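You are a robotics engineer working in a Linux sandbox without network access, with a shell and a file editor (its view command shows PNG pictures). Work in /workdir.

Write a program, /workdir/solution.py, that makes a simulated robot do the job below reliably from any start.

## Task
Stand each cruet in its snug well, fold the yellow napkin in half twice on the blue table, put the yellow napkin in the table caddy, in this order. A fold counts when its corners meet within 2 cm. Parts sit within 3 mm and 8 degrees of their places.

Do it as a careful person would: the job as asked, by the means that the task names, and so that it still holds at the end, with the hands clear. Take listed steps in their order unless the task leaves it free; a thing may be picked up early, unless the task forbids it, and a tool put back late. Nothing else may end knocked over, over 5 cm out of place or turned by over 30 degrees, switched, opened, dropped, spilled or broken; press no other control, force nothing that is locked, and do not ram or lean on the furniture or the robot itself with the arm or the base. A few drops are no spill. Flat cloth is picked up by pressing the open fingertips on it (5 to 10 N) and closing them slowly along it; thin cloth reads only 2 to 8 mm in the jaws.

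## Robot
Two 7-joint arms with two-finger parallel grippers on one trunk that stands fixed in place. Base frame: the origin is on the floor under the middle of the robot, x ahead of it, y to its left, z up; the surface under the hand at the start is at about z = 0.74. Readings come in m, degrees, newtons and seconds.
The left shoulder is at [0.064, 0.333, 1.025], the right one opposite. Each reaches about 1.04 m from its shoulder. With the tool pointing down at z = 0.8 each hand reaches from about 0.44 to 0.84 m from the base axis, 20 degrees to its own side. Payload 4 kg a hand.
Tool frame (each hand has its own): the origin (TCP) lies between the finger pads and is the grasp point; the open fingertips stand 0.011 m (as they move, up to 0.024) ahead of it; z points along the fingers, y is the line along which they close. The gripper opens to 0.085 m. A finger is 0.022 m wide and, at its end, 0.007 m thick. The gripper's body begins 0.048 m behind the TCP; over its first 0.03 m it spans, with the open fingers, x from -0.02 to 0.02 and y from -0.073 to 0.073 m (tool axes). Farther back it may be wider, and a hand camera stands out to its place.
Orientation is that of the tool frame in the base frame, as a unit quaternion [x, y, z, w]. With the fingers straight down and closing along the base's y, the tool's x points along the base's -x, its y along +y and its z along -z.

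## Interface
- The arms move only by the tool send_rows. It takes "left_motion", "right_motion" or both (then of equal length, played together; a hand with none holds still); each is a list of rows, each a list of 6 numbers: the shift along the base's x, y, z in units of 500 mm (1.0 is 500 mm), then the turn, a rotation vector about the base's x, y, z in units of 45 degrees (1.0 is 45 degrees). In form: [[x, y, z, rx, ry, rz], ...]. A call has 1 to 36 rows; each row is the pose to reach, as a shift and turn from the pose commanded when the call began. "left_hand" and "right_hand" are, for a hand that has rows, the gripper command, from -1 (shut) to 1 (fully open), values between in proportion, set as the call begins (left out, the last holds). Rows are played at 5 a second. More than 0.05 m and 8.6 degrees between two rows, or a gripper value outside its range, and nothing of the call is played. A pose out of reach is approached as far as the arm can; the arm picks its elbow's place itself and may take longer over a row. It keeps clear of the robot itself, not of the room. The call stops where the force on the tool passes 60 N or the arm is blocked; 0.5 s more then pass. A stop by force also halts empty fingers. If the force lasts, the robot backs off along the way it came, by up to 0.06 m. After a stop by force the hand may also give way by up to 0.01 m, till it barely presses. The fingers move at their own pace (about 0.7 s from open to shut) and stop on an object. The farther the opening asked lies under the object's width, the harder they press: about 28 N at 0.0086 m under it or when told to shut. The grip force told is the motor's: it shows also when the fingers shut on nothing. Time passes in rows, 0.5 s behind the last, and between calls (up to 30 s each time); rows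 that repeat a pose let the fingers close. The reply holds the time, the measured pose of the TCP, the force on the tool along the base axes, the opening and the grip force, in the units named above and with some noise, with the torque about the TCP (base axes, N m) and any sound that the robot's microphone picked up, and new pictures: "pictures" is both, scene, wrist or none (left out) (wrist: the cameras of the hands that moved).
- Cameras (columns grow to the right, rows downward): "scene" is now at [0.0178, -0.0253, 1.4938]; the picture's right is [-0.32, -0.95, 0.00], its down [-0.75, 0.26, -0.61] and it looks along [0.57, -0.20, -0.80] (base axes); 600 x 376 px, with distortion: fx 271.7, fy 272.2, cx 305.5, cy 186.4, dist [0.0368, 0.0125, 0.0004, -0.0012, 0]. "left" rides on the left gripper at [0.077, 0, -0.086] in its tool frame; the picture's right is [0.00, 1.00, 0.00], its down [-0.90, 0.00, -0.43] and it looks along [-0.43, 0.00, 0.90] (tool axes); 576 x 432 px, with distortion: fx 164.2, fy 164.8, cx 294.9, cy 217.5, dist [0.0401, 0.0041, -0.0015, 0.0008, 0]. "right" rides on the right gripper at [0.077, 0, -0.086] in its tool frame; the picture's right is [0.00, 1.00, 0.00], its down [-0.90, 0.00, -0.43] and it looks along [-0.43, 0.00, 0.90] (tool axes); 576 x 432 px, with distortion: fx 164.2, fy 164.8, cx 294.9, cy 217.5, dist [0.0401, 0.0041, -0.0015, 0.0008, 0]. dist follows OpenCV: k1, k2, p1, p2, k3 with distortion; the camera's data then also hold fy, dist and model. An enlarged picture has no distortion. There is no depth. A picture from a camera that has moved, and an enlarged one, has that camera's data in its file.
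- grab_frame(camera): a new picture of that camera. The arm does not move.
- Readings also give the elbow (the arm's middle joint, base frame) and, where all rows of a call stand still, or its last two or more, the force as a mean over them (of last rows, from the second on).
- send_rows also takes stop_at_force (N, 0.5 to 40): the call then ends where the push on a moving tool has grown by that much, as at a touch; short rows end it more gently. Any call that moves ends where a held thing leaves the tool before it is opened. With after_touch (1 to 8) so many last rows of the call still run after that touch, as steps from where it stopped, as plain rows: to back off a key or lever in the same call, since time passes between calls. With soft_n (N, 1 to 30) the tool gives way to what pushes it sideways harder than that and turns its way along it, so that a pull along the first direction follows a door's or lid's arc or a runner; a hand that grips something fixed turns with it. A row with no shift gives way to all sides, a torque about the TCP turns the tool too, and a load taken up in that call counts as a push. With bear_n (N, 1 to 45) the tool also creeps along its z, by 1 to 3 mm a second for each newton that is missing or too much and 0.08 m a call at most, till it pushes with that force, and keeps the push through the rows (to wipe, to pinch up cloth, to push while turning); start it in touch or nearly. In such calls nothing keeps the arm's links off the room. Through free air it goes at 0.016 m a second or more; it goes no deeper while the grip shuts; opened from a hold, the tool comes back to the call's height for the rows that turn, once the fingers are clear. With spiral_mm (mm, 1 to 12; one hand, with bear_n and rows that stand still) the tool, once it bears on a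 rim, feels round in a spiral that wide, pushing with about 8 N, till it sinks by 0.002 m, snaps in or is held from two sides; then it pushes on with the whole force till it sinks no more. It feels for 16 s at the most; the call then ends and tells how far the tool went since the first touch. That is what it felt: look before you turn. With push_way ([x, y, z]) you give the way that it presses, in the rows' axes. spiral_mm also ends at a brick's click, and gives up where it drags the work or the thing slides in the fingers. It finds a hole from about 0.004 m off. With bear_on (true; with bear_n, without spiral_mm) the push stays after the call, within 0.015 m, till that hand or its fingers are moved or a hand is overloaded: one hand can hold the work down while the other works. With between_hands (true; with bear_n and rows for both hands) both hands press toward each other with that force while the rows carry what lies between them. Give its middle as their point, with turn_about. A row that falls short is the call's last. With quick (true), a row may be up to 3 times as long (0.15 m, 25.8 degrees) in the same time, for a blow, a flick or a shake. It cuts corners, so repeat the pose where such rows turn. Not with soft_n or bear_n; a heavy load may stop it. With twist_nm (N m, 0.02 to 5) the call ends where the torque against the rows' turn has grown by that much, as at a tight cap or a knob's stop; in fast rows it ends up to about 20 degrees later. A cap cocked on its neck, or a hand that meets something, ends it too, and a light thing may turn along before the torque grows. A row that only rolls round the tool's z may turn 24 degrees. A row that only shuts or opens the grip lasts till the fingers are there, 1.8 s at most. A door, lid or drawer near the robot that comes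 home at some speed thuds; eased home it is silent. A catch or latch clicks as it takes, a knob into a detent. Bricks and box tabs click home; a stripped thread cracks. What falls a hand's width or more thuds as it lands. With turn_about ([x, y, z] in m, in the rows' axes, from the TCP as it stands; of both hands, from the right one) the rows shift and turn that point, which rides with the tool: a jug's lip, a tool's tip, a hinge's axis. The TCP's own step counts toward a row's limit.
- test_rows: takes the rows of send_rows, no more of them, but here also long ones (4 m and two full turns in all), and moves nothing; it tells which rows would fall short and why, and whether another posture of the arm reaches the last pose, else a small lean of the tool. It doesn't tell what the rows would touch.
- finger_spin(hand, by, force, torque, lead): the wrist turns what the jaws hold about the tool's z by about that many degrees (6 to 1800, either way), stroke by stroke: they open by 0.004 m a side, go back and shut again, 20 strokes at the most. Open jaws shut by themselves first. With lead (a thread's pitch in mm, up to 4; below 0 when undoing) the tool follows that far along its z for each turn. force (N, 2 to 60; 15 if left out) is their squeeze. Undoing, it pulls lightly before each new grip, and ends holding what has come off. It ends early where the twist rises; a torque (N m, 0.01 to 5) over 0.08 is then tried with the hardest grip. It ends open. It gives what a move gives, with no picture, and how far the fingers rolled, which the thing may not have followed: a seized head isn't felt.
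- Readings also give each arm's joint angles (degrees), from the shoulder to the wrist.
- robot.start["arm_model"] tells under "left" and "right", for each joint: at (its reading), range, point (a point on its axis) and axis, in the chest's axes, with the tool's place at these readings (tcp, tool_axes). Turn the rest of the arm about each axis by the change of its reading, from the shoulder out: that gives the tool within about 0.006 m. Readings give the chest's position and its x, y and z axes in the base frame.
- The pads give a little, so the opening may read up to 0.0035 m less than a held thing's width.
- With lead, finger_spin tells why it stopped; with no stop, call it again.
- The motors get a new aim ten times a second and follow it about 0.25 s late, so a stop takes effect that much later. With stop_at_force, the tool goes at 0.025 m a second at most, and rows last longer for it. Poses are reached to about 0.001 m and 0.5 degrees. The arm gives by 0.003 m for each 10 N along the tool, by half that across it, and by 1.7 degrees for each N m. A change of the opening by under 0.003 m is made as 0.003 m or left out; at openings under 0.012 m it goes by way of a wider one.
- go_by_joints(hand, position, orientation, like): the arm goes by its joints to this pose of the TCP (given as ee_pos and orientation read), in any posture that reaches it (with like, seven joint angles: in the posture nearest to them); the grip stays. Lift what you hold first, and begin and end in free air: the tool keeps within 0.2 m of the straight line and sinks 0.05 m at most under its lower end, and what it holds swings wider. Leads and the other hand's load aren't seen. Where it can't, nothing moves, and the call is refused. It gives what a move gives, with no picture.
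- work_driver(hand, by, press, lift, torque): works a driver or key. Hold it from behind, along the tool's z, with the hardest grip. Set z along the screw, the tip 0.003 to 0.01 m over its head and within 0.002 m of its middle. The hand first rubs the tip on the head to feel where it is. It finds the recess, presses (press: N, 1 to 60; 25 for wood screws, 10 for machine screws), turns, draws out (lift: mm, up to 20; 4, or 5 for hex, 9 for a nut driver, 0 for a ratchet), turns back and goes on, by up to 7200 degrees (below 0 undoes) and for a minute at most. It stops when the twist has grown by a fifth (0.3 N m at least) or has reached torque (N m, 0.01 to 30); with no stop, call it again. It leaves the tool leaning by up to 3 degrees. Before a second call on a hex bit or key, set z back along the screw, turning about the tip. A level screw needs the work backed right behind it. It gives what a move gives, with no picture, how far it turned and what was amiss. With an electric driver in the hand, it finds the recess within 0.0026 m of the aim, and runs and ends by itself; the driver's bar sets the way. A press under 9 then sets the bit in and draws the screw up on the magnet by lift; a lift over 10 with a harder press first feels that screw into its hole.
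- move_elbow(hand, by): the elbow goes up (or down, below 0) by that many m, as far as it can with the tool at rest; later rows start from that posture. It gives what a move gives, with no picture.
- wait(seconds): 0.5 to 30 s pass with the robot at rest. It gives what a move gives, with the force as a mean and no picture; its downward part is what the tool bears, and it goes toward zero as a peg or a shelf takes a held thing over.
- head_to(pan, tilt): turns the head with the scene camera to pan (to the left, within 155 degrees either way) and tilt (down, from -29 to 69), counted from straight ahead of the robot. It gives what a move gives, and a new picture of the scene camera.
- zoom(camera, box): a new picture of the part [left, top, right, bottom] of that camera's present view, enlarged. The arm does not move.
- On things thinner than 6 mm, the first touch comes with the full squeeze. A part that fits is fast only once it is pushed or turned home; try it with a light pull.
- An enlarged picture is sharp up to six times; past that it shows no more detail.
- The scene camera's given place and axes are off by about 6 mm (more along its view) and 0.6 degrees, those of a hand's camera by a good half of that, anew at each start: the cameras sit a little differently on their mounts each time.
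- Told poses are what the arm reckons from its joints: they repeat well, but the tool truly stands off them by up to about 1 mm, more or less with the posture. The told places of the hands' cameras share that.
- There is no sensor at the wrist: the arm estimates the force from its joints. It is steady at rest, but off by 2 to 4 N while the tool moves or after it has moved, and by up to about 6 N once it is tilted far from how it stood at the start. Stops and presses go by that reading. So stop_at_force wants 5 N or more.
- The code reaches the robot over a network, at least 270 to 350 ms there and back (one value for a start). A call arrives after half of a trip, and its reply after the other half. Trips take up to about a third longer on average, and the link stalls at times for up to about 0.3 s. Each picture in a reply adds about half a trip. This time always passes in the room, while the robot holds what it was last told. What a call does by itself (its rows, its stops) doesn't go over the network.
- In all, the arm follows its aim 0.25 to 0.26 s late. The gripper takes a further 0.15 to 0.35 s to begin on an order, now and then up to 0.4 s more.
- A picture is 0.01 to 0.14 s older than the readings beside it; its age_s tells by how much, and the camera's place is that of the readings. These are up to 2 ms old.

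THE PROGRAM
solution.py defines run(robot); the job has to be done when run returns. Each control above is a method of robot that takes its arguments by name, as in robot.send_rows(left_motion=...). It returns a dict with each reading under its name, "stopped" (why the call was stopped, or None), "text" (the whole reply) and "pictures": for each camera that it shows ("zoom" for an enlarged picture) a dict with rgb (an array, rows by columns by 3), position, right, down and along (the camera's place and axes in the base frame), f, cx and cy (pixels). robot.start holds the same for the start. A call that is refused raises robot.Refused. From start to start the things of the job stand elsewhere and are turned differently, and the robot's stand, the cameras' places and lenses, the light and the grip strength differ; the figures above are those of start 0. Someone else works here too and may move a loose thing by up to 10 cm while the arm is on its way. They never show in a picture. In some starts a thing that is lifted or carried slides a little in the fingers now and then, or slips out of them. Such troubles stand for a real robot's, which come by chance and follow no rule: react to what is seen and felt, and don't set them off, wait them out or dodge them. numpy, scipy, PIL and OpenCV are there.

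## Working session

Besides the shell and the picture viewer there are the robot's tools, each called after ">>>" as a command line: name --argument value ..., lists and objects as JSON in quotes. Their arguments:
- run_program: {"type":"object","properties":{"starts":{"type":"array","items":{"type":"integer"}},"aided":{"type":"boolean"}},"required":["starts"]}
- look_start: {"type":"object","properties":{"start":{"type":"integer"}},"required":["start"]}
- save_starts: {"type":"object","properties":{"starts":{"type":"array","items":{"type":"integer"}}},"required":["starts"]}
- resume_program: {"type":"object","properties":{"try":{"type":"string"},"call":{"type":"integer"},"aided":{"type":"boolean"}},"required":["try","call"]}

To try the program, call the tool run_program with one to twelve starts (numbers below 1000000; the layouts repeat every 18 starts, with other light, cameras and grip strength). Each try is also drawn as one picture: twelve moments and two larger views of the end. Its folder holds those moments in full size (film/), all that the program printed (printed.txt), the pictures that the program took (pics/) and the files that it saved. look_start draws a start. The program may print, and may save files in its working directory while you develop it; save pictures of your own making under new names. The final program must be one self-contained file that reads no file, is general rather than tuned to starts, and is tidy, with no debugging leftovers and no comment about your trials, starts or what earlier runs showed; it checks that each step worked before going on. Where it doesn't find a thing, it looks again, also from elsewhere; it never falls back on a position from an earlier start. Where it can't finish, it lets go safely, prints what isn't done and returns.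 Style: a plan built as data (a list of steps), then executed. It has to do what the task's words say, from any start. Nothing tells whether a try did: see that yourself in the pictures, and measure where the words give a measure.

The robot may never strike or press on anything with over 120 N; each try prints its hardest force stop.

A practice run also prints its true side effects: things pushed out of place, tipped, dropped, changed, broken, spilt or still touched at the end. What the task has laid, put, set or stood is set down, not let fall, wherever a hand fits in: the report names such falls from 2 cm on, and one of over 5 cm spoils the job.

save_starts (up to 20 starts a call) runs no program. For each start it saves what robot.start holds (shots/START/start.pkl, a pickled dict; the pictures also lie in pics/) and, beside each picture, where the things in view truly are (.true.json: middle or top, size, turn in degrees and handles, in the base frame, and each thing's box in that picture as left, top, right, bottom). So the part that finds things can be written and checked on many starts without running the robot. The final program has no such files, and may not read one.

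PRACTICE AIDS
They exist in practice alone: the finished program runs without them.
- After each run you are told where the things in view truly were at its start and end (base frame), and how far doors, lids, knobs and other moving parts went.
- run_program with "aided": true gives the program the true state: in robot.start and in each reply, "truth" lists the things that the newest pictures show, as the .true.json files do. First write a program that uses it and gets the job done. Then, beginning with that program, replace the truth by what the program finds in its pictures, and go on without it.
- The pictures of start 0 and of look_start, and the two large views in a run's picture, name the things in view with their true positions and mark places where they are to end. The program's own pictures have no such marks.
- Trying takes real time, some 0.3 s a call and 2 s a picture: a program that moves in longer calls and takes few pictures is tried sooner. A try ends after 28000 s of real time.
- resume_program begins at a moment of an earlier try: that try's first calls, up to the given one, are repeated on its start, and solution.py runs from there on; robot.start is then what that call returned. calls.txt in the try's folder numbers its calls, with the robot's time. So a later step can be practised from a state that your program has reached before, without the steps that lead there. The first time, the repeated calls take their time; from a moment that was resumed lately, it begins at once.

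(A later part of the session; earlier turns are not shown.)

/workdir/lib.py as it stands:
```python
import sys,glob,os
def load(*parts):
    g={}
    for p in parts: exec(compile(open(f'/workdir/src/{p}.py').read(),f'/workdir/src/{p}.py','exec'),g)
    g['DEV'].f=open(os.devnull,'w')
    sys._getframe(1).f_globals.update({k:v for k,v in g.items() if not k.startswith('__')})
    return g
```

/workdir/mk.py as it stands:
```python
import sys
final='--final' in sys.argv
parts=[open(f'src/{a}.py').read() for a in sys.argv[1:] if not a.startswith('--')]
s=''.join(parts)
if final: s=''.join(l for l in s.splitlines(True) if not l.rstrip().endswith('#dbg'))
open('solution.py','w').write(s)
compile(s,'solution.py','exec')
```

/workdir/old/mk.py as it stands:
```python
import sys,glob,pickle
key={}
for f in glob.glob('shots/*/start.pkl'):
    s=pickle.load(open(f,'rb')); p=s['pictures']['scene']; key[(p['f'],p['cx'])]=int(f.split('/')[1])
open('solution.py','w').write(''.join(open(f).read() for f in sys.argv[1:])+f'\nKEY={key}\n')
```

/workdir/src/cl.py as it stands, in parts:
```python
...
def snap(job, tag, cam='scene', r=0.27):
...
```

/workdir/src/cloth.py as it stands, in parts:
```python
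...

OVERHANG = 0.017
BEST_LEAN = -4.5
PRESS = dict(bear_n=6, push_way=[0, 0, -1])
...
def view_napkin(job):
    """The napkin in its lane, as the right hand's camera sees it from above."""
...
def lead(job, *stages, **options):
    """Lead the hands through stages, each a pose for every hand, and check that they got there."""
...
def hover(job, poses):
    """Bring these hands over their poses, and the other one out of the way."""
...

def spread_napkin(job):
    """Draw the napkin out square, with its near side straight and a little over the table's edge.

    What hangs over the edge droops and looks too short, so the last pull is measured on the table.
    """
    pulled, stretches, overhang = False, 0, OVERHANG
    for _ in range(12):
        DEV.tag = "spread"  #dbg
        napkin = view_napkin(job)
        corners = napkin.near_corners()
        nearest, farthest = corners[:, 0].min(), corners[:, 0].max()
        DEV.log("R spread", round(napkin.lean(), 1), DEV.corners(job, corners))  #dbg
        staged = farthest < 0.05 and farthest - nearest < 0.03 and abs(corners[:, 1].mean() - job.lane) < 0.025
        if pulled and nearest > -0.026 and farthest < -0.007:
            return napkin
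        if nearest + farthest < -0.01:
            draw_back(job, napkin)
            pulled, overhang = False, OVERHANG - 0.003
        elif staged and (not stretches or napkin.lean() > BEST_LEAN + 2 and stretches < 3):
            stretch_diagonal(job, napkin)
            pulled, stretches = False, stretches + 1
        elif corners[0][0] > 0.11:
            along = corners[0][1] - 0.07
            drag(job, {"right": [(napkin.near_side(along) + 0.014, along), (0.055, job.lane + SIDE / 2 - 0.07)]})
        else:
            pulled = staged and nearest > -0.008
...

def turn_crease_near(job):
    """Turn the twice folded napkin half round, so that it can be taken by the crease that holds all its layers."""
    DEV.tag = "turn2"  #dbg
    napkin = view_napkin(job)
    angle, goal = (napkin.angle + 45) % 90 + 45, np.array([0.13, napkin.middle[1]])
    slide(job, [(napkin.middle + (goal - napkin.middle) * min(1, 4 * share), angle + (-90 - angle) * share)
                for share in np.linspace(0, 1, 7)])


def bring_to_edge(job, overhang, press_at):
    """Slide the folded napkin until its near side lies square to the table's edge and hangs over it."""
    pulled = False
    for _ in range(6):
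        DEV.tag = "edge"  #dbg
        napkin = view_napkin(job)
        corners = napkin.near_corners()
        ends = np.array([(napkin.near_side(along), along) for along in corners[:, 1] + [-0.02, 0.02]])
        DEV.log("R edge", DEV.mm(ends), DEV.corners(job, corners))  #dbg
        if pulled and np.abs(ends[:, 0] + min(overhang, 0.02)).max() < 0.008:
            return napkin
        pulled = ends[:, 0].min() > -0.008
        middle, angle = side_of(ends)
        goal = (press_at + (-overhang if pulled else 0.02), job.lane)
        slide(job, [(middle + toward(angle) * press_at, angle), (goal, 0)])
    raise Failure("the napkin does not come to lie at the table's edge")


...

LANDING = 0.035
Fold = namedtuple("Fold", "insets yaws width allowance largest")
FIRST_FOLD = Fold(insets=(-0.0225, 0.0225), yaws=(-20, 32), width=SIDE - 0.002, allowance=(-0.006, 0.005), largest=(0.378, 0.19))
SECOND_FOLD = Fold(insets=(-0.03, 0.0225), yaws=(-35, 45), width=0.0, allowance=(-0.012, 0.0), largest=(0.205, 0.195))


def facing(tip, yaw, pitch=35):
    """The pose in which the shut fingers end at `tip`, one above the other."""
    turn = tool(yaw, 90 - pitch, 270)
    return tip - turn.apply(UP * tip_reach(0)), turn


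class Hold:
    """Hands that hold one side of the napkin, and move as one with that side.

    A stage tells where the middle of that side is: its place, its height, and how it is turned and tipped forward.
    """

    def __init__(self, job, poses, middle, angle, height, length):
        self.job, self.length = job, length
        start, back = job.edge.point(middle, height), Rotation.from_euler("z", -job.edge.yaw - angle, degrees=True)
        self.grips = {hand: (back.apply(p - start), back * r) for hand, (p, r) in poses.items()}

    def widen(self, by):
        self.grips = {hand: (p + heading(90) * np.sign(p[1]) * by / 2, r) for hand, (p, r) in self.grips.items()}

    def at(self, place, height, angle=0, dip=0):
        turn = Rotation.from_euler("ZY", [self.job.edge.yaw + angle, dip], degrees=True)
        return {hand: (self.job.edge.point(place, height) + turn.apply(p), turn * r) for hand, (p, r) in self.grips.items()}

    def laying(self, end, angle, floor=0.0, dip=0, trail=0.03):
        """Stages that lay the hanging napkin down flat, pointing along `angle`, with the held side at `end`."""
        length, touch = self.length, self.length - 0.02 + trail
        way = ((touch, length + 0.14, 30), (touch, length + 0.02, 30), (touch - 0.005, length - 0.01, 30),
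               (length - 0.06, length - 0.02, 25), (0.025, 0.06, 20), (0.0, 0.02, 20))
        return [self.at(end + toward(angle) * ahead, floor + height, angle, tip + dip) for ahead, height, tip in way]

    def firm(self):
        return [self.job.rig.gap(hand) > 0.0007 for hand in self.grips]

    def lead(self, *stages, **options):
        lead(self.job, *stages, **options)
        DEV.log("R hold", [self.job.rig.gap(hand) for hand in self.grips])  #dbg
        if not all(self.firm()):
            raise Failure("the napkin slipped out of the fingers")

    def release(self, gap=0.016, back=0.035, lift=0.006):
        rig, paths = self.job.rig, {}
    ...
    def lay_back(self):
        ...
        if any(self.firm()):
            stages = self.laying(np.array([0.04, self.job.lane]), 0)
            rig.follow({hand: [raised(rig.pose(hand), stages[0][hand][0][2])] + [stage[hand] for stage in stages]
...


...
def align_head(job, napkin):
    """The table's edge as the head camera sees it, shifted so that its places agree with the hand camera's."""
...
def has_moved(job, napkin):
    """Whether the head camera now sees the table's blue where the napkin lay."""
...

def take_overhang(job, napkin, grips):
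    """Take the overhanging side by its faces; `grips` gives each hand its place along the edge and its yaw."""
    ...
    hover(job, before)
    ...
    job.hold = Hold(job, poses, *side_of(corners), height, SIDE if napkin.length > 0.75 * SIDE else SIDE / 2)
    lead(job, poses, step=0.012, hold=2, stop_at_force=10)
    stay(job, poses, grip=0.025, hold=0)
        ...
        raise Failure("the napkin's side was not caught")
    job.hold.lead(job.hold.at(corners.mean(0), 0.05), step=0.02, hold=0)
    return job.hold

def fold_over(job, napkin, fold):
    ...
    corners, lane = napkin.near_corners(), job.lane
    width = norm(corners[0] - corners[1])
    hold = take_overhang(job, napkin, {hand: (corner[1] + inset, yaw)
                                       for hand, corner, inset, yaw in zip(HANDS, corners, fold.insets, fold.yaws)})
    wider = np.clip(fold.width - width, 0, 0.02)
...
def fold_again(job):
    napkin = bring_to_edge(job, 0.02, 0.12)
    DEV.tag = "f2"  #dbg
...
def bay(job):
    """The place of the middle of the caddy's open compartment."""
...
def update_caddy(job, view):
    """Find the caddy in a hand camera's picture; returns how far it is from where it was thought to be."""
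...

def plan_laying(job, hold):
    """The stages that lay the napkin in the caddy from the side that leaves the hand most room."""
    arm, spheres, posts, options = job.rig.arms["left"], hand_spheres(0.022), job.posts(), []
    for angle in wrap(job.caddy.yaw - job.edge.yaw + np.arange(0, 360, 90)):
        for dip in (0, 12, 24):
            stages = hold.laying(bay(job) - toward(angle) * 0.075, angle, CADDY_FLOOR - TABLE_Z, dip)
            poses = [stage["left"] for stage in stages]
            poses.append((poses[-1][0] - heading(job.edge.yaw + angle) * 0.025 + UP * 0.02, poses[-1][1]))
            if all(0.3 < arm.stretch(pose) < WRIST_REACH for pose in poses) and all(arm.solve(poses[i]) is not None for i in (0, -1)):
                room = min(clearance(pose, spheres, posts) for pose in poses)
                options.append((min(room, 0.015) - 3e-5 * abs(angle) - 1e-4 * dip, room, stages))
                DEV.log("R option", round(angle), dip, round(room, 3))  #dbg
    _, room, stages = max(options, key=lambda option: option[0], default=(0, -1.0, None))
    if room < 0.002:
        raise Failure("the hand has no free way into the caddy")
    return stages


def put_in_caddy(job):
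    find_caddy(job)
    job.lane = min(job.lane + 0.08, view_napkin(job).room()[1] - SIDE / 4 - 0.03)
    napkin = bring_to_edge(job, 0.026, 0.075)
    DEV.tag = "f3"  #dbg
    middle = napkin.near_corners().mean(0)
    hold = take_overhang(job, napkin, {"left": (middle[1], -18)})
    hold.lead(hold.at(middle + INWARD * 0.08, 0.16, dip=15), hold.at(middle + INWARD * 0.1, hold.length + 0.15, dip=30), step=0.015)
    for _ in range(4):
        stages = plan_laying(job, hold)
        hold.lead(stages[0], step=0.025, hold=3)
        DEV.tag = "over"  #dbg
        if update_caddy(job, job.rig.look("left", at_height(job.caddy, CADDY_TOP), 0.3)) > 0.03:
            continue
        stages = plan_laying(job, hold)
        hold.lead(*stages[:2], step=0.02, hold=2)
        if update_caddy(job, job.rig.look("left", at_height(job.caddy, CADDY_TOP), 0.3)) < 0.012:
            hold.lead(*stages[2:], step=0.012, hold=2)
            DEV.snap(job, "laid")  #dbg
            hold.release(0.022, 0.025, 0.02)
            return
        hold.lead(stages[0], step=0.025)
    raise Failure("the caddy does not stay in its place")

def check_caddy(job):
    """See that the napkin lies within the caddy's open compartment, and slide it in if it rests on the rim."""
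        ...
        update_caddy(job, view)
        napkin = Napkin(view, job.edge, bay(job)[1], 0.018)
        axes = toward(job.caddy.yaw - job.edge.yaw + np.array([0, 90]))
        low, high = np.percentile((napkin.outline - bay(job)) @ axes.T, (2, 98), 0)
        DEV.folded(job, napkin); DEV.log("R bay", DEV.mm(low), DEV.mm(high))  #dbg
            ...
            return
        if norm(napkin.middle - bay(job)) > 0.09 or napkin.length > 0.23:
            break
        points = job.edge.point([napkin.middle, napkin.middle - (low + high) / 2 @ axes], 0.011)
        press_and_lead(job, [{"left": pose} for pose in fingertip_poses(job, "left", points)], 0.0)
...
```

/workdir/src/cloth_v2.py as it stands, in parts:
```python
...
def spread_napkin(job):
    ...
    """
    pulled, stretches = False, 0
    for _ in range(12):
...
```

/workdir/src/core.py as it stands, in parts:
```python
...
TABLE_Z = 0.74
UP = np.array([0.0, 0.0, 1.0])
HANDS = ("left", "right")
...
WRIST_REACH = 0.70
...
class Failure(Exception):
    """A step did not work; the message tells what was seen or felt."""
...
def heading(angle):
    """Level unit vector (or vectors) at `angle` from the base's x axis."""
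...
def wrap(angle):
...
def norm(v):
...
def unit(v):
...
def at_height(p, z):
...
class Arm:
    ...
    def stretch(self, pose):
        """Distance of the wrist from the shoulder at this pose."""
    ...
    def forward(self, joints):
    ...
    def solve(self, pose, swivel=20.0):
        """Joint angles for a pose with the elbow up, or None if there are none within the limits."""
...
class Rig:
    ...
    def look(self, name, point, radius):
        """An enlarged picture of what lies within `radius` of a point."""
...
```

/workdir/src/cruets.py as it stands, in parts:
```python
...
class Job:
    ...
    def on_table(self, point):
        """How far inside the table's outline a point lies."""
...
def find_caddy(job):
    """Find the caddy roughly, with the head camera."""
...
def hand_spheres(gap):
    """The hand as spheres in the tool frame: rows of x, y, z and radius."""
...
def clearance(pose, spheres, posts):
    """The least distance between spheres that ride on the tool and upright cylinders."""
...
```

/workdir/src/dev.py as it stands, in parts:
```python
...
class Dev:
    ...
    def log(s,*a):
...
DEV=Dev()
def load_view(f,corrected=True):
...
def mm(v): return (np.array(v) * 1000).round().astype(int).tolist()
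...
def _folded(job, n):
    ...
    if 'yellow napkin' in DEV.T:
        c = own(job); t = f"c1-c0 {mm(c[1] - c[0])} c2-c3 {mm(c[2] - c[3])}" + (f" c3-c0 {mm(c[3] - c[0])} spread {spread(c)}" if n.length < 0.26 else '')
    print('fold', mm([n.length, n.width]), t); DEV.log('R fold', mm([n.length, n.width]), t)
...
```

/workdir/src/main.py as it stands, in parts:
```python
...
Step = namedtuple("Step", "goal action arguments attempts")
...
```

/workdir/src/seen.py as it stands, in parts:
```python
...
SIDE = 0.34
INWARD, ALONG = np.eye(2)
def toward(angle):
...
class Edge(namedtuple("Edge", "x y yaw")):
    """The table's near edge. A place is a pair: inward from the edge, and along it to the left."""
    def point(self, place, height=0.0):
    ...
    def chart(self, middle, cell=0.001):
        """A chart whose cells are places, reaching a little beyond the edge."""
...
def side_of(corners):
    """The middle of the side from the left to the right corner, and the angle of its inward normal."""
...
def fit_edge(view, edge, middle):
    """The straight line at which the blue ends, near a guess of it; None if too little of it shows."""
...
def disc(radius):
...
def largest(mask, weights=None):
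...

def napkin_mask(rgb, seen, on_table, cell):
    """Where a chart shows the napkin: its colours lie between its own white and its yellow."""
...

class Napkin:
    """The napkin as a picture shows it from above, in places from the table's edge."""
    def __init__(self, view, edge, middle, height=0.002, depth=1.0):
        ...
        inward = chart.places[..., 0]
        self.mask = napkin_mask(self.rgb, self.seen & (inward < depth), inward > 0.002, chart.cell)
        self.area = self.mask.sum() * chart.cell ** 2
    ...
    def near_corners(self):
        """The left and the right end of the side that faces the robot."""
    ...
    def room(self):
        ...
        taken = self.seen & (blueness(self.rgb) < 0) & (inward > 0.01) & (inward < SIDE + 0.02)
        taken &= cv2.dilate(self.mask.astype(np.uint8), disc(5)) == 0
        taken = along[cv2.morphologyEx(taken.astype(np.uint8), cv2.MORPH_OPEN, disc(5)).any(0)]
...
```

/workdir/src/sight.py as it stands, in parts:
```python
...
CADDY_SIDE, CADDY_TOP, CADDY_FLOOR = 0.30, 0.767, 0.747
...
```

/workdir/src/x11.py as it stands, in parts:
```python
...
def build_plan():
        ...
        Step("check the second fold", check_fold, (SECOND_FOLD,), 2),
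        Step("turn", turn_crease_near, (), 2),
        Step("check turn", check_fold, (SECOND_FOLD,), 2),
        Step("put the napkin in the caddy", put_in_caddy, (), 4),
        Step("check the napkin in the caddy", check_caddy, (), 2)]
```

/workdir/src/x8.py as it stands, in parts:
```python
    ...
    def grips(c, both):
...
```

View /workdir/my/a.png

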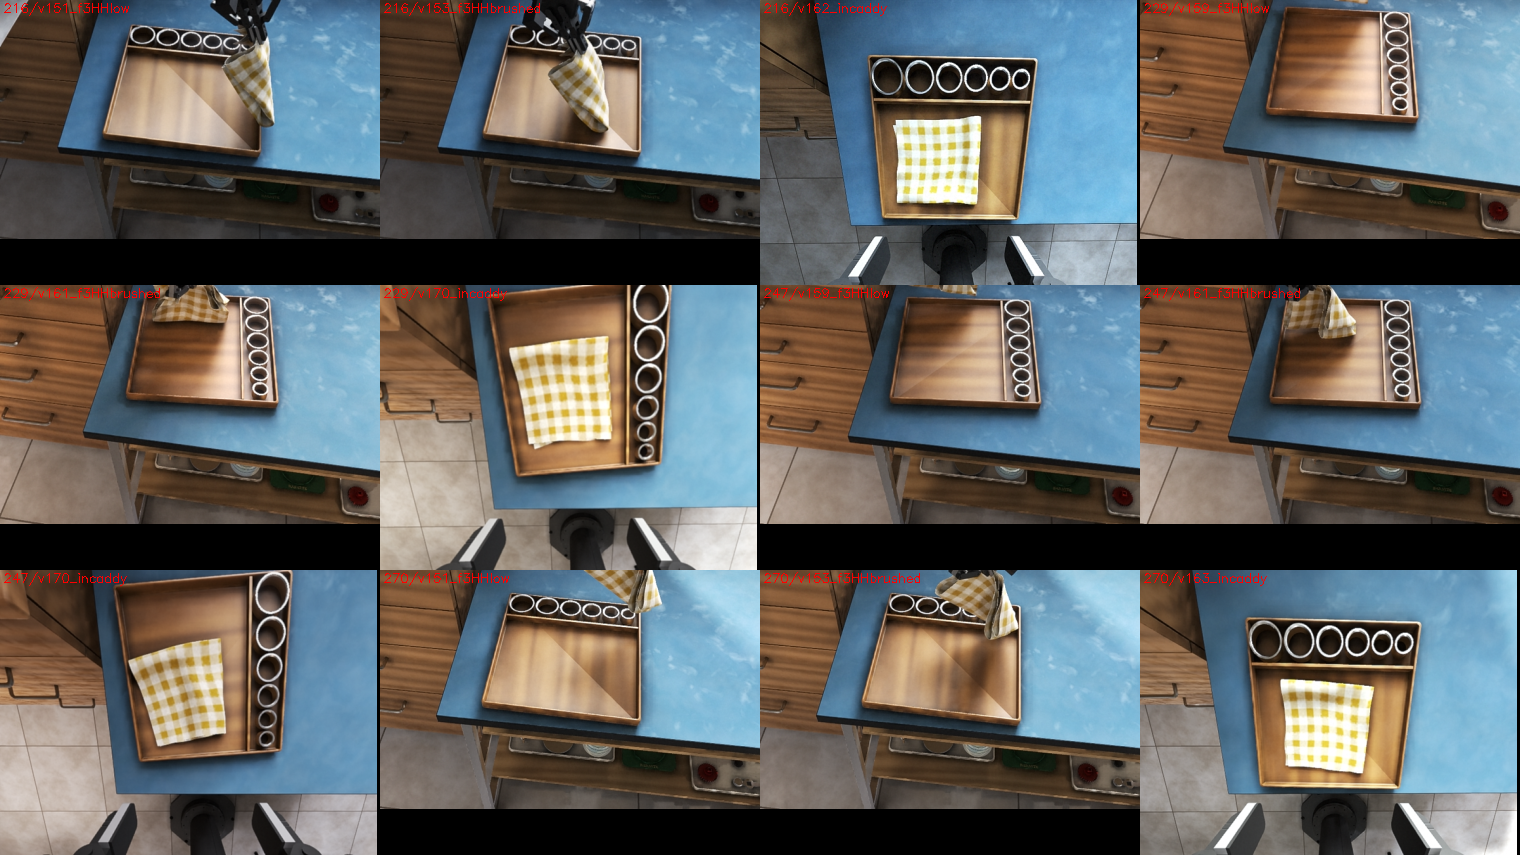

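```bash
cd /workdir && ls runs/031_start252/n*.jpg | head -9 | tr '\n' ' '; python - <<'E'
import cv2,glob,numpy as np
fs=sorted(glob.glob('/workdir/runs/031_start252/n*.jpg'))
cv2.imwrite('/workdir/my/a.png',np.hstack([cv2.imread(fs[i]) for i in (3,8)]))
E
```

```text
runs/031_start252/n023_table.jpg runs/031_start252/n025_table.jpg runs/031_start252/n028_spread.jpg runs/031_start252/n035_spread.jpg runs/031_start252/n044_spread.jpg runs/031_start252/n053_spread.jpg runs/031_start252/n062_spread.jpg runs/031_start252/n071_spread.jpg runs/031_start252/n080_spread.jpg 
```

View /workdir/my/a.png

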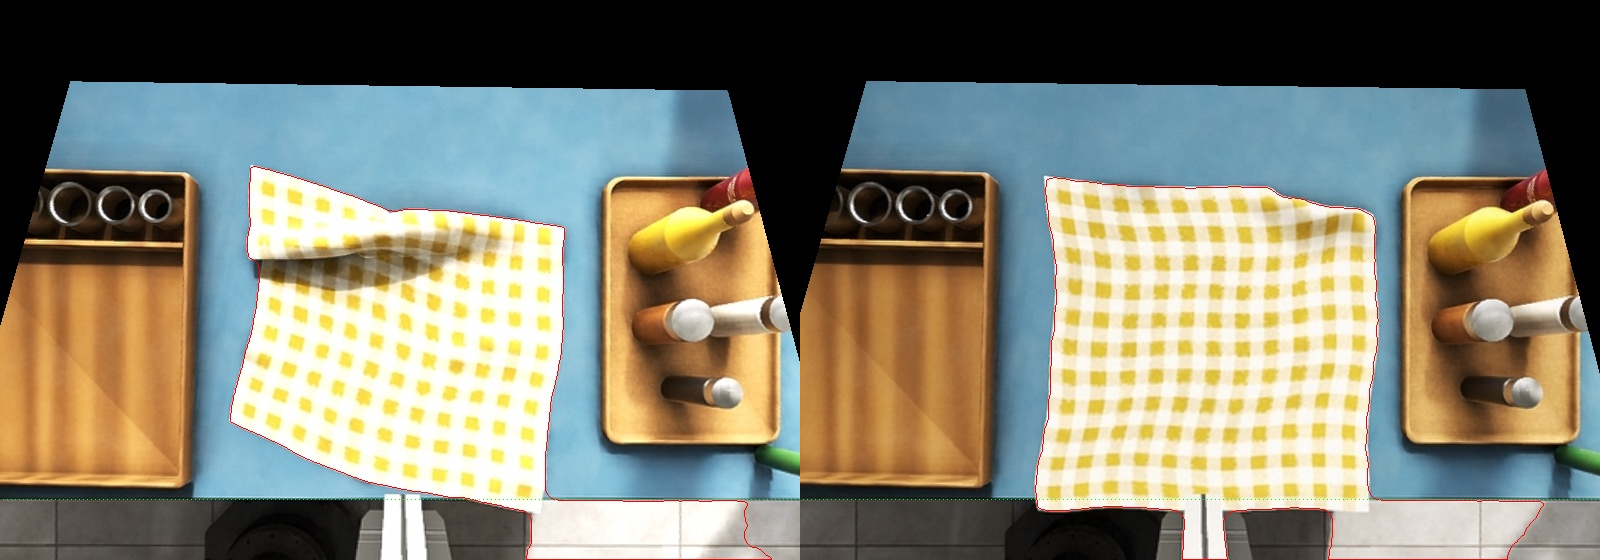

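```bash
cd /workdir && python - <<'E'
s=open('src/seen.py').read()
def rep(a,b):
    global s
    assert s.count(a)==1,(s.count(a),a)
    s=s.replace(a,b)
a=s.index("def napkin_mask"); b=s.index("class Napkin")
s=s[:a]+'''def grown(mask, radius):
    return cv2.dilate(mask.astype(np.uint8), disc(radius)) > 0


def napkin_mask(rgb, seen, on_table, cell):
    """Where a chart shows the napkin, whose colours lie between its own white and its yellow, and where its white.

    The floor can have such colours too, so beyond the edge only that counts which continues the napkin's checks.
    """
    rgb = cv2.GaussianBlur(rgb.astype(np.float32), (0, 0), 0.7) + 6
    green, blue = rgb[..., 1] / rgb[..., 0], rgb[..., 2] / rgb[..., 0]
    yellow = seen & (green > 0.72) & (green - blue > 0.25)
    pale = seen & on_table & (np.abs(green - 1) < 0.14) & (np.abs(blue - green) < 0.16) & (rgb[..., 0] > 70)
    checks = largest(grown(yellow & on_table, 0.012 / cell) & grown(pale, 0.012 / cell))
    if (checks & pale).sum() * cell ** 2 < 0.001:
        return np.zeros_like(seen), pale
    tone = rgb / np.median(rgb[checks & pale], 0)
    green, blue = tone[..., 1] / tone[..., 0], tone[..., 2] / tone[..., 0]
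    redder = np.interp(blue, (0.25, 1.0), (0.82, 1.0)) - green
    cloth = seen & (redder < 0.07) & (blue < 1.22) & (tone[..., 0] > np.where(on_table, 0.15, 0.72))
    cloth = cv2.morphologyEx(cloth.astype(np.uint8), cv2.MORPH_OPEN, disc(0.003 / cell)) > 0
    mask = largest(cloth & on_table, (checks & yellow).astype(float))
    crossing = mask[on_table[:, 0].argmax() + 2]
    mask = largest(mask | cloth & ~on_table & crossing & grown(yellow & cloth & crossing, 0.02 / cell))
    mask = ndimage.binary_fill_holes(cv2.morphologyEx(mask.astype(np.uint8), cv2.MORPH_CLOSE, disc(0.012 / cell)))
    return mask, mask & pale & checks


'''+s[b:]
rep("self.mask = napkin_mask(","self.mask, self.white = napkin_mask(")
rep("taken &= cv2.dilate(self.mask.astype(np.uint8), disc(5)) == 0","taken &= ~grown(self.mask, 5)")
open('src/seen.py','w').write(s)

s=open('src/cloth.py').read()
a=s.index("def turn_crease_near"); b=s.index("def bring_to_edge"); s=s[:a]+s[b:]
a=s.index("LANDING = 0.035"); b=s.index("def facing")
s=s[:a]+'''LANDING = 0.035

# Each hand's distance from the middle of its corner and its yaw; how far the napkin hangs down and in which way.
Grasp = namedtuple("Grasp", "hands length slant")
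Fold = namedtuple("Fold", "grasp width allowance largest")
FIRST_FOLD = Fold(Grasp({"left": (-0.0225, -20), "right": (0.0225, 32)}, SIDE, 0),
                  width=SIDE - 0.002, allowance=(-0.006, 0.005), largest=(0.378, 0.19))
SECOND_FOLD = Fold(Grasp({"left": (-0.03, -35), "right": (0.0225, 45)}, SIDE, 0),
                   width=0.0, allowance=(-0.012, 0.0), largest=(0.205, 0.195))
CORNER_GRASP = Grasp({"left": (-0.042, -18)}, 0.205, -35)


'''+s[b:]
a=s.index("class Hold"); b=s.index("    def firm")
s=s[:a]+'''class Hold:
    """Hands that hold one side of the napkin, and move as one with that side.

    A stage tells where the held part of that side is: its place, its height, and how it is turned and tipped forward.
    """

    def __init__(self, job, grasp, poses, place, angle, height):
        self.job, self.length, self.slant, self.place = job, grasp.length, grasp.slant, place
        start, back = job.edge.point(place, height), Rotation.from_euler("z", -job.edge.yaw - angle, degrees=True)
        self.grips = {hand: (back.apply(p - start), back * r) for hand, (p, r) in poses.items()}

    def widen(self, by):
        self.grips = {hand: (p + heading(90) * np.sign(p[1]) * by / 2, r) for hand, (p, r) in self.grips.items()}

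    def at(self, place, height, angle=0, dip=0):
        turn = Rotation.from_euler("ZYZ", [self.job.edge.yaw + angle + self.slant, dip, -self.slant], degrees=True)
        return {hand: (self.job.edge.point(place, height) + turn.apply(p), turn * r) for hand, (p, r) in self.grips.items()}

    def within_reach(self, place, height, angle=0, dip=0):
        """The stage, tipped forward as far as asked or else as the arms' reach allows."""
        stages = [self.at(place, height, angle, less) for less in np.arange(dip, -16, -5)]
        stretches = [max(self.job.rig.arms[hand].stretch(pose) for hand, pose in stage.items()) for stage in stages]
        return stages[np.maximum(stretches, WRIST_REACH - 0.01).argmin()]

    def laying(self, end, angle, floor=0.0, dip=20):
        """Stages that trail the hanging napkin out flat, turned by `angle`, until the held part is at `end`."""
        length = self.length
        way = ((length + 0.005, length + 0.045), (length, length - 0.01), (length - 0.06, length - 0.02), (0.025, 0.06), (0, 0.02))
        return [self.within_reach(end + toward(angle + self.slant) * ahead, floor + height, angle, dip) for ahead, height in way]

'''+s[b:]
rep("stages = self.laying(np.array([0.04, self.job.lane]), 0)","stages = self.laying(np.array([0.04, self.place[1]]), 0)")
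a=s.index("def take_overhang"); b=s.index("    lead(job, poses, step=0.012")
s=s[:a]+'''def take_overhang(job, napkin, grasp):
    """Take the overhanging side by its faces, next to its corners."""
    rig, edge, height, corners, poses, before = job.rig, job.edge, 0.009, napkin.near_corners(), {}, {}
    for corner, (hand, (inset, yaw)) in zip(corners, grasp.hands.items()):
        tip = edge.point((0.002 - 0.011 * abs(np.sin(np.radians(yaw))), corner[1] + inset), height)
        poses[hand] = facing(tip, edge.yaw + yaw)
        before[hand] = facing(tip - heading(edge.yaw + yaw) * 0.04, edge.yaw + yaw)
    align_head(job, napkin)
    hover(job, before)
    lead(job, before, grip=0.07, step=0.035)
    if has_moved(job, napkin):
        raise Failure("the napkin no longer lies where it lay")
    corners[:, 0] = np.clip(corners[:, 0], -0.026, 0.003 - OVERHANG)
    place, angle = side_of(corners)
    if len(poses) == 1:
        place = corners[0] + ALONG * grasp.hands["left"][0]
    job.hold = Hold(job, grasp, poses, place, angle, height)
'''+s[b:]
rep("job.hold.lead(job.hold.at(corners.mean(0), 0.05)","job.hold.lead(job.hold.at(place, 0.05)")
rep("""take_overhang(job, napkin, {hand: (corner[1] + inset, yaw)
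                                       for hand, corner, inset, yaw in zip(HANDS, corners, fold.insets, fold.yaws)})""","take_overhang(job, napkin, fold.grasp)")
a=s.index("def plan_laying"); b=s.index("def check_caddy")
s=s[:a]+'''def plan_laying(job, hold):
    """The stages that lay the napkin in the caddy from the side that leaves the hand most room."""
    arm, spheres, posts, options = job.rig.arms["left"], hand_spheres(0.022), job.posts(), []
    for angle in wrap(job.caddy.yaw - job.edge.yaw + np.arange(0, 360, 90)):
        end = bay(job) - toward(angle) * (SIDE / 4 + 0.002) + toward(angle + 90) * (SIDE / 4 + CORNER_GRASP.hands["left"][0])
        for dip in (20, 32, 44):
            stages = [hold.within_reach(end, hold.length + 0.135, angle, dip), *hold.laying(end, angle, CADDY_FLOOR - TABLE_Z, dip)]
            poses = [stage["left"] for stage in stages]
            poses.append((poses[-1][0] - unit(at_height(poses[-1][1].apply(UP), 0)) * 0.025 + UP * 0.02, poses[-1][1]))
            if all(0.3 < arm.stretch(pose) < WRIST_REACH for pose in poses) and all(arm.solve(poses[i]) is not None for i in (1, -1)):
                room = min(clearance(pose, spheres, posts) for pose in poses)
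                options.append((min(room, 0.015) - 3e-5 * abs(angle) - 1e-4 * dip, room, stages))
                DEV.log("R option", round(angle), dip, round(room, 3))  #dbg
    _, room, stages = max(options, key=lambda option: option[0], default=(0, -1.0, None))
    if room < 0.002:
        raise Failure("the hand has no free way into the caddy")
    return stages


def put_in_caddy(job):
    """Take the napkin where its four corners meet, so that they stay together, and trail it into the caddy."""
    find_caddy(job)
    job.lane = min(job.lane + 0.08, view_napkin(job).room()[1] - SIDE / 4 - 0.03)
    napkin = bring_to_edge(job, 0.026, 0.075)
    DEV.tag = "f3"  #dbg
    hold = take_overhang(job, napkin, CORNER_GRASP)
    hold.lead(*(hold.within_reach(hold.place + INWARD * 0.07, height, dip=20) for height in (0.16, hold.length + 0.135)), step=0.015)
    for _ in range(4):
        hold.lead(plan_laying(job, hold)[0], step=0.025, hold=3)
        DEV.tag = "over"  #dbg
        if update_caddy(job, job.rig.look("left", at_height(job.caddy, CADDY_TOP), 0.3)) > 0.03:
            continue
        stages = plan_laying(job, hold)
        hold.lead(*stages[:2], step=0.02, hold=3)
        if update_caddy(job, job.rig.look("left", at_height(job.caddy, CADDY_TOP), 0.3)) < 0.012:
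            hold.lead(*stages[2:], step=0.012, hold=2)
            DEV.snap(job, "laid")  #dbg
            hold.release(0.022, 0.025, 0.02)
            return
        hold.lead(stages[0], step=0.025)
    raise Failure("the caddy does not stay in its place")


'''+s[b:]
rep("Napkin(view, job.edge, bay(job)[1], 0.018)","Napkin(view, job.edge, bay(job)[1], 0.014)")
rep("low, high = np.percentile((napkin.outline - bay(job)) @ axes.T, (2, 98), 0)","low, high = np.percentile((napkin.chart.places[napkin.white] - bay(job)) @ axes.T, (0.5, 99.5), 0)")
rep("        if norm(napkin.middle - bay(job)) > 0.09 or napkin.length > 0.23:\n            break\n        points = job.edge.point([napkin.middle, napkin.middle - (low + high) / 2 @ axes], 0.011)",
    "        if norm(low + high) > 0.18 or max(high - low) > 0.23:\n            break\n        points = job.edge.point([bay(job) + (low + high) / 2 @ axes, bay(job)], 0.011)")
open('src/cloth.py','w').write(s)
s=open('src/dev.py').read()
s=s.replace("if n.length < 0.26 else ''","if n.length < 0.3 else ''")
open('src/dev.py','w').write(s)
E
cat > t_mask.py <<'E'
from lib import *
import re,pickle
load('core','dev','sight','seen')
fs=[f for f in sorted(glob.glob(sys.argv[1])) ]
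ims=[]
for f in fs[:int(sys.argv[2])]:
    v=load_view(f); T={t['name']:t for t in v.d['truth'] if 'name' in t}
    ex=0.39 if int(re.findall(r'start(\d+)',f)[0])%18 in (2,3,5,11,17) else 0.44
    c=np.array(T['yellow napkin']['centre']); e=Edge(ex,0,0); e=fit_edge(v,e,c[1]) or e
    n=Napkin(v,e,c[1],0.014 if 'incaddy' in f else 0.002)
    im=np.ascontiguousarray(n.rgb[...,::-1]*n.seen[...,None]); im[n.white&(np.indices(n.white.shape).sum(0)%4==0)]=(255,0,0)
    cv2.drawContours(im,cv2.findContours(n.mask.astype(np.uint8),0,1)[0],-1,(0,0,255),1)
    ims.append(im[::-1,::-1][140:,170:-170])
    print(f[5:],mm(n.near_corners()),mm(e.place(np.array(T['yellow napkin']['own_corners']))[1:3]))
while len(ims)%3: ims.append(ims[0]*0)
cv2.imwrite('my/a.png',np.vstack([np.hstack(ims[i:i+3]) for i in range(0,len(ims),3)]))
E
mkdir -p tmpv && rm -rf tmpv/* ; for f in runs/031_start252/v0{35,80}_spread.pkl runs/030_start1/v1*incaddy.pkl runs/029_start1/v*incaddy.pkl runs/031_start247/v*incaddy.pkl; do d=tmpv/$(basename $(dirname $f)); mkdir -p $d; cp $f $d/; done; python t_mask.py 'tmpv/*/*.pkl' 6
```

```text
029_start1/v281_incaddy.pkl [[98, 49], [98, -86]] [[203, 20], [184, 96]]
030_start1/v167_incaddy.pkl [[154, 97], [96, -85]] [[298, -32], [318, -57]]
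030_start1/v170_incaddy.pkl [[100, 39], [99, -84]] [[299, -32], [318, -56]]
031_start247/v170_incaddy.pkl [[111, 160], [139, 17]] [[117, 156], [109, 160]]
031_start252/v035_spread.pkl [[78, -152], [-16, -467]] [[77, -154], [-14, -466]]
031_start252/v080_spread.pkl [[-13, -158], [-24, -493]] [[-12, -164], [-13, -495]]
```

View /workdir/my/a.png

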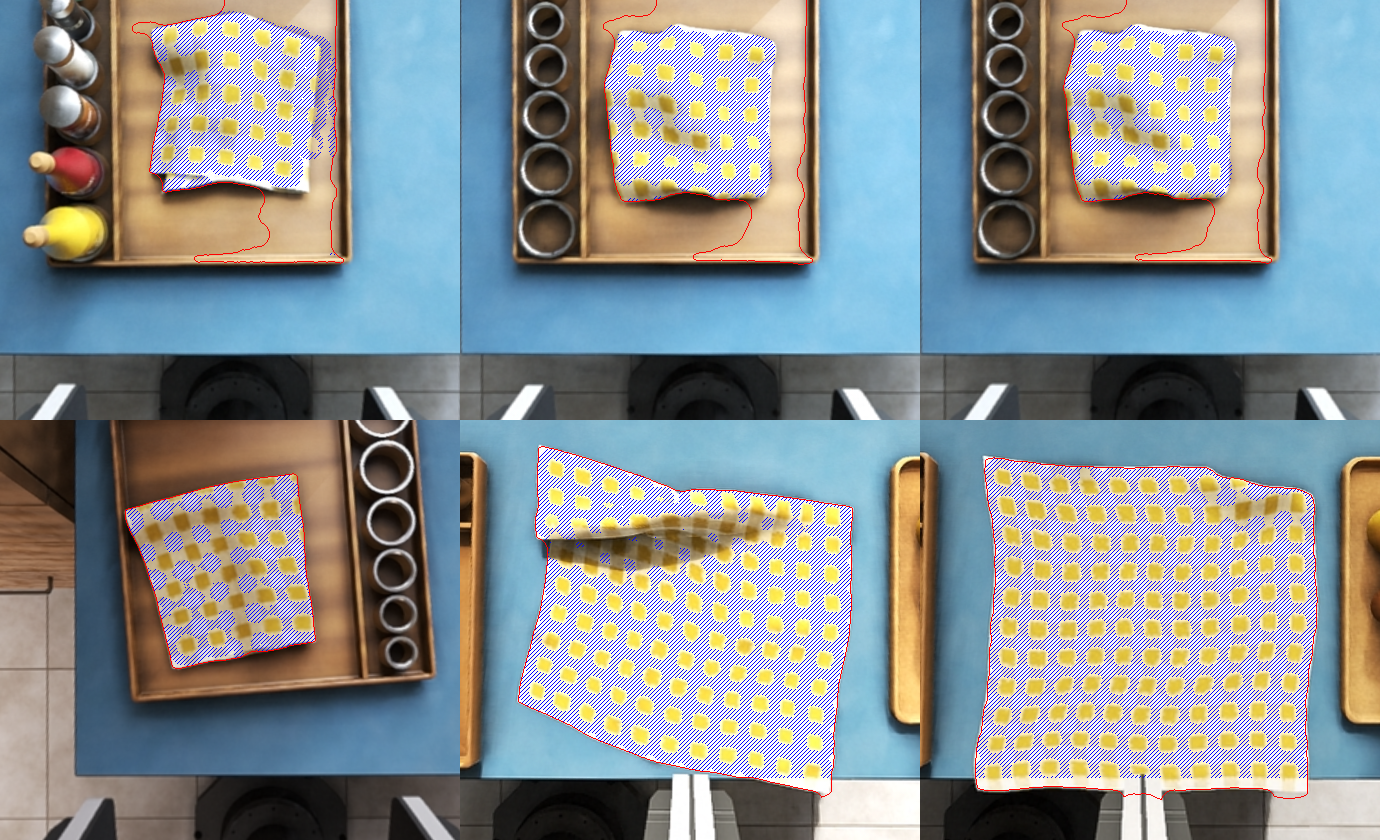

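```bash
cd /workdir && for s in 8 10 17; do grep "^R spread" runs/030_start$s/log.txt | cut -c1-130 | tail -4; echo; done; python - <<'E'
s=open('src/seen.py').read()
def rep(a,b):
    global s
    assert s.count(a)==1,(s.count(a),a)
    s=s.replace(a,b)
rep("    return mask, mask & pale & checks\n","    return mask, mask & checks & (tone[..., 0] > 0.8) & (blue > 0.88)\n")
open('src/seen.py','w').write(s)
s=open('src/cloth.py').read()
rep("OVERHANG = 0.017\n","")
rep("def spread_napkin(job):","def spread_napkin(job, overhang):")
rep("pulled, stretches, overhang = False, 0, OVERHANG","pulled, stretches = False, 0")
rep("pulled, overhang = False, OVERHANG - 0.003","pulled = False")
rep("if pulled and nearest > -0.026 and farthest < -0.007:","if pulled and nearest > -0.04 and farthest < -0.007:")
rep("if pulled and np.abs(ends[:, 0] + min(overhang, 0.02)).max() < 0.008:","if pulled and ends[:, 0].min() > -0.045 and ends[:, 0].max() < -0.012:")
rep('''# Each hand's distance from the middle of its corner and its yaw; how far the napkin hangs down and in which way.
Grasp = namedtuple("Grasp", "hands length slant")''','''# Each hand's distance from its corner and its yaw; the napkin's overhang; how far it then hangs down, and in which way.
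Grasp = namedtuple("Grasp", "hands overhang length slant")''')
rep('(0.0225, 32)}, SIDE, 0)','(0.0225, 32)}, 0.017, SIDE, 0)')
rep('(0.0225, 45)}, SIDE, 0)','(0.0225, 45)}, 0.021, SIDE, 0)')
rep('-18)}, 0.205, -35)','-18)}, 0.026, 0.205, -35)')
rep("def __init__(self, job, grasp, poses, place, angle, height):","def __init__(self, job, grasp, poses, place, height):")
rep('-job.edge.yaw - angle, degrees=True)','-job.edge.yaw, degrees=True)')
rep('''    corners[:, 0] = np.clip(corners[:, 0], -0.026, 0.003 - OVERHANG)
    place, angle = side_of(corners)
    if len(poses) == 1:
        place = corners[0] + ALONG * grasp.hands["left"][0]
    job.hold = Hold(job, grasp, poses, place, angle, height)
''','''    place = np.array([0.0025 - grasp.overhang, corners[:, 1].mean() if len(poses) == 2 else edge.place(tip)[1]])
    job.hold = Hold(job, grasp, poses, place, height)
''')
rep("spread_napkin(job)\n","spread_napkin(job, FIRST_FOLD.grasp.overhang)\n")
rep("bring_to_edge(job, 0.02, 0.12)","bring_to_edge(job, SECOND_FOLD.grasp.overhang, 0.12)")
rep("bring_to_edge(job, 0.026, 0.075)","bring_to_edge(job, CORNER_GRASP.overhang, 0.075)")
rep("    width = norm(corners[0] - corners[1])\n","    width = corners[0, 1] - corners[1, 1]\n")
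open('src/cloth.py','w').write(s)
s=open('src/x11.py').read()
s=s.replace('''        Step("turn", turn_crease_near, (), 2),
        Step("check turn", check_fold, (SECOND_FOLD,), 2),
''','')
open('src/x11.py','w').write(s)
E
python mk.py core dev sight seen cruets cloth main x11
```

```text
R spread -3.7 [[19, -130], [13, -460]] true [[331, -158, 1], [18, -137, 1], [38, -451, 1], [301, -452, 1]]
R spread -1.6 [[19, -132], [6, -473]] true [[355, -140, 1], [19, -139, 1], [6, -474, 1], [338, -471, 1]]
R spread -4.5 [[23, -138], [14, -472]] true [[358, -154, 1], [26, -145, 1], [15, -475, 1], [340, -482, 13]]
R spread -5.5 [[-15, -128], [-10, -467]] true [[323, -141, 1], [-14, -136, 0], [-15, -468, -5], [316, -466, 1]]

R spread -0.3 [[15, -186], [26, -525]] true [[352, -177, 1], [16, -191, 1], [26, -528, 1], [363, -485, 1]]
R spread -1.9 [[16, -187], [17, -525]] true [[356, -181, 1], [17, -192, 1], [18, -529, 1], [355, -519, 1]]
R spread -4.4 [[18, -188], [21, -526]] true [[356, -195, 1], [19, -196, 1], [22, -529, 1], [356, -526, 1]]
R spread -4.0 [[-15, -182], [-15, -517]] true [[322, -188, 1], [-16, -188, -1], [-15, -520, -2], [322, -518, 1]]

R spread 6.1 [[68, -217], [-12, -538]] true [[323, -248, 1], [65, -220, 1], [-11, -540, 0], [253, -549, 1]]
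R spread 0.6 [[17, -226], [10, -559]] true [[349, -242, 1], [14, -233, 1], [8, -562, 1], [256, -531, 1]]
R spread -6.4 [[18, -229], [37, -561]] true [[351, -232, 1], [19, -239, 1], [36, -564, 1], [306, -550, 1]]
R spread -5.0 [[-13, -229], [-15, -565]] true [[319, -241, 1], [-16, -237, 0], [-15, -568, -2], [258, -552, 1]]
```

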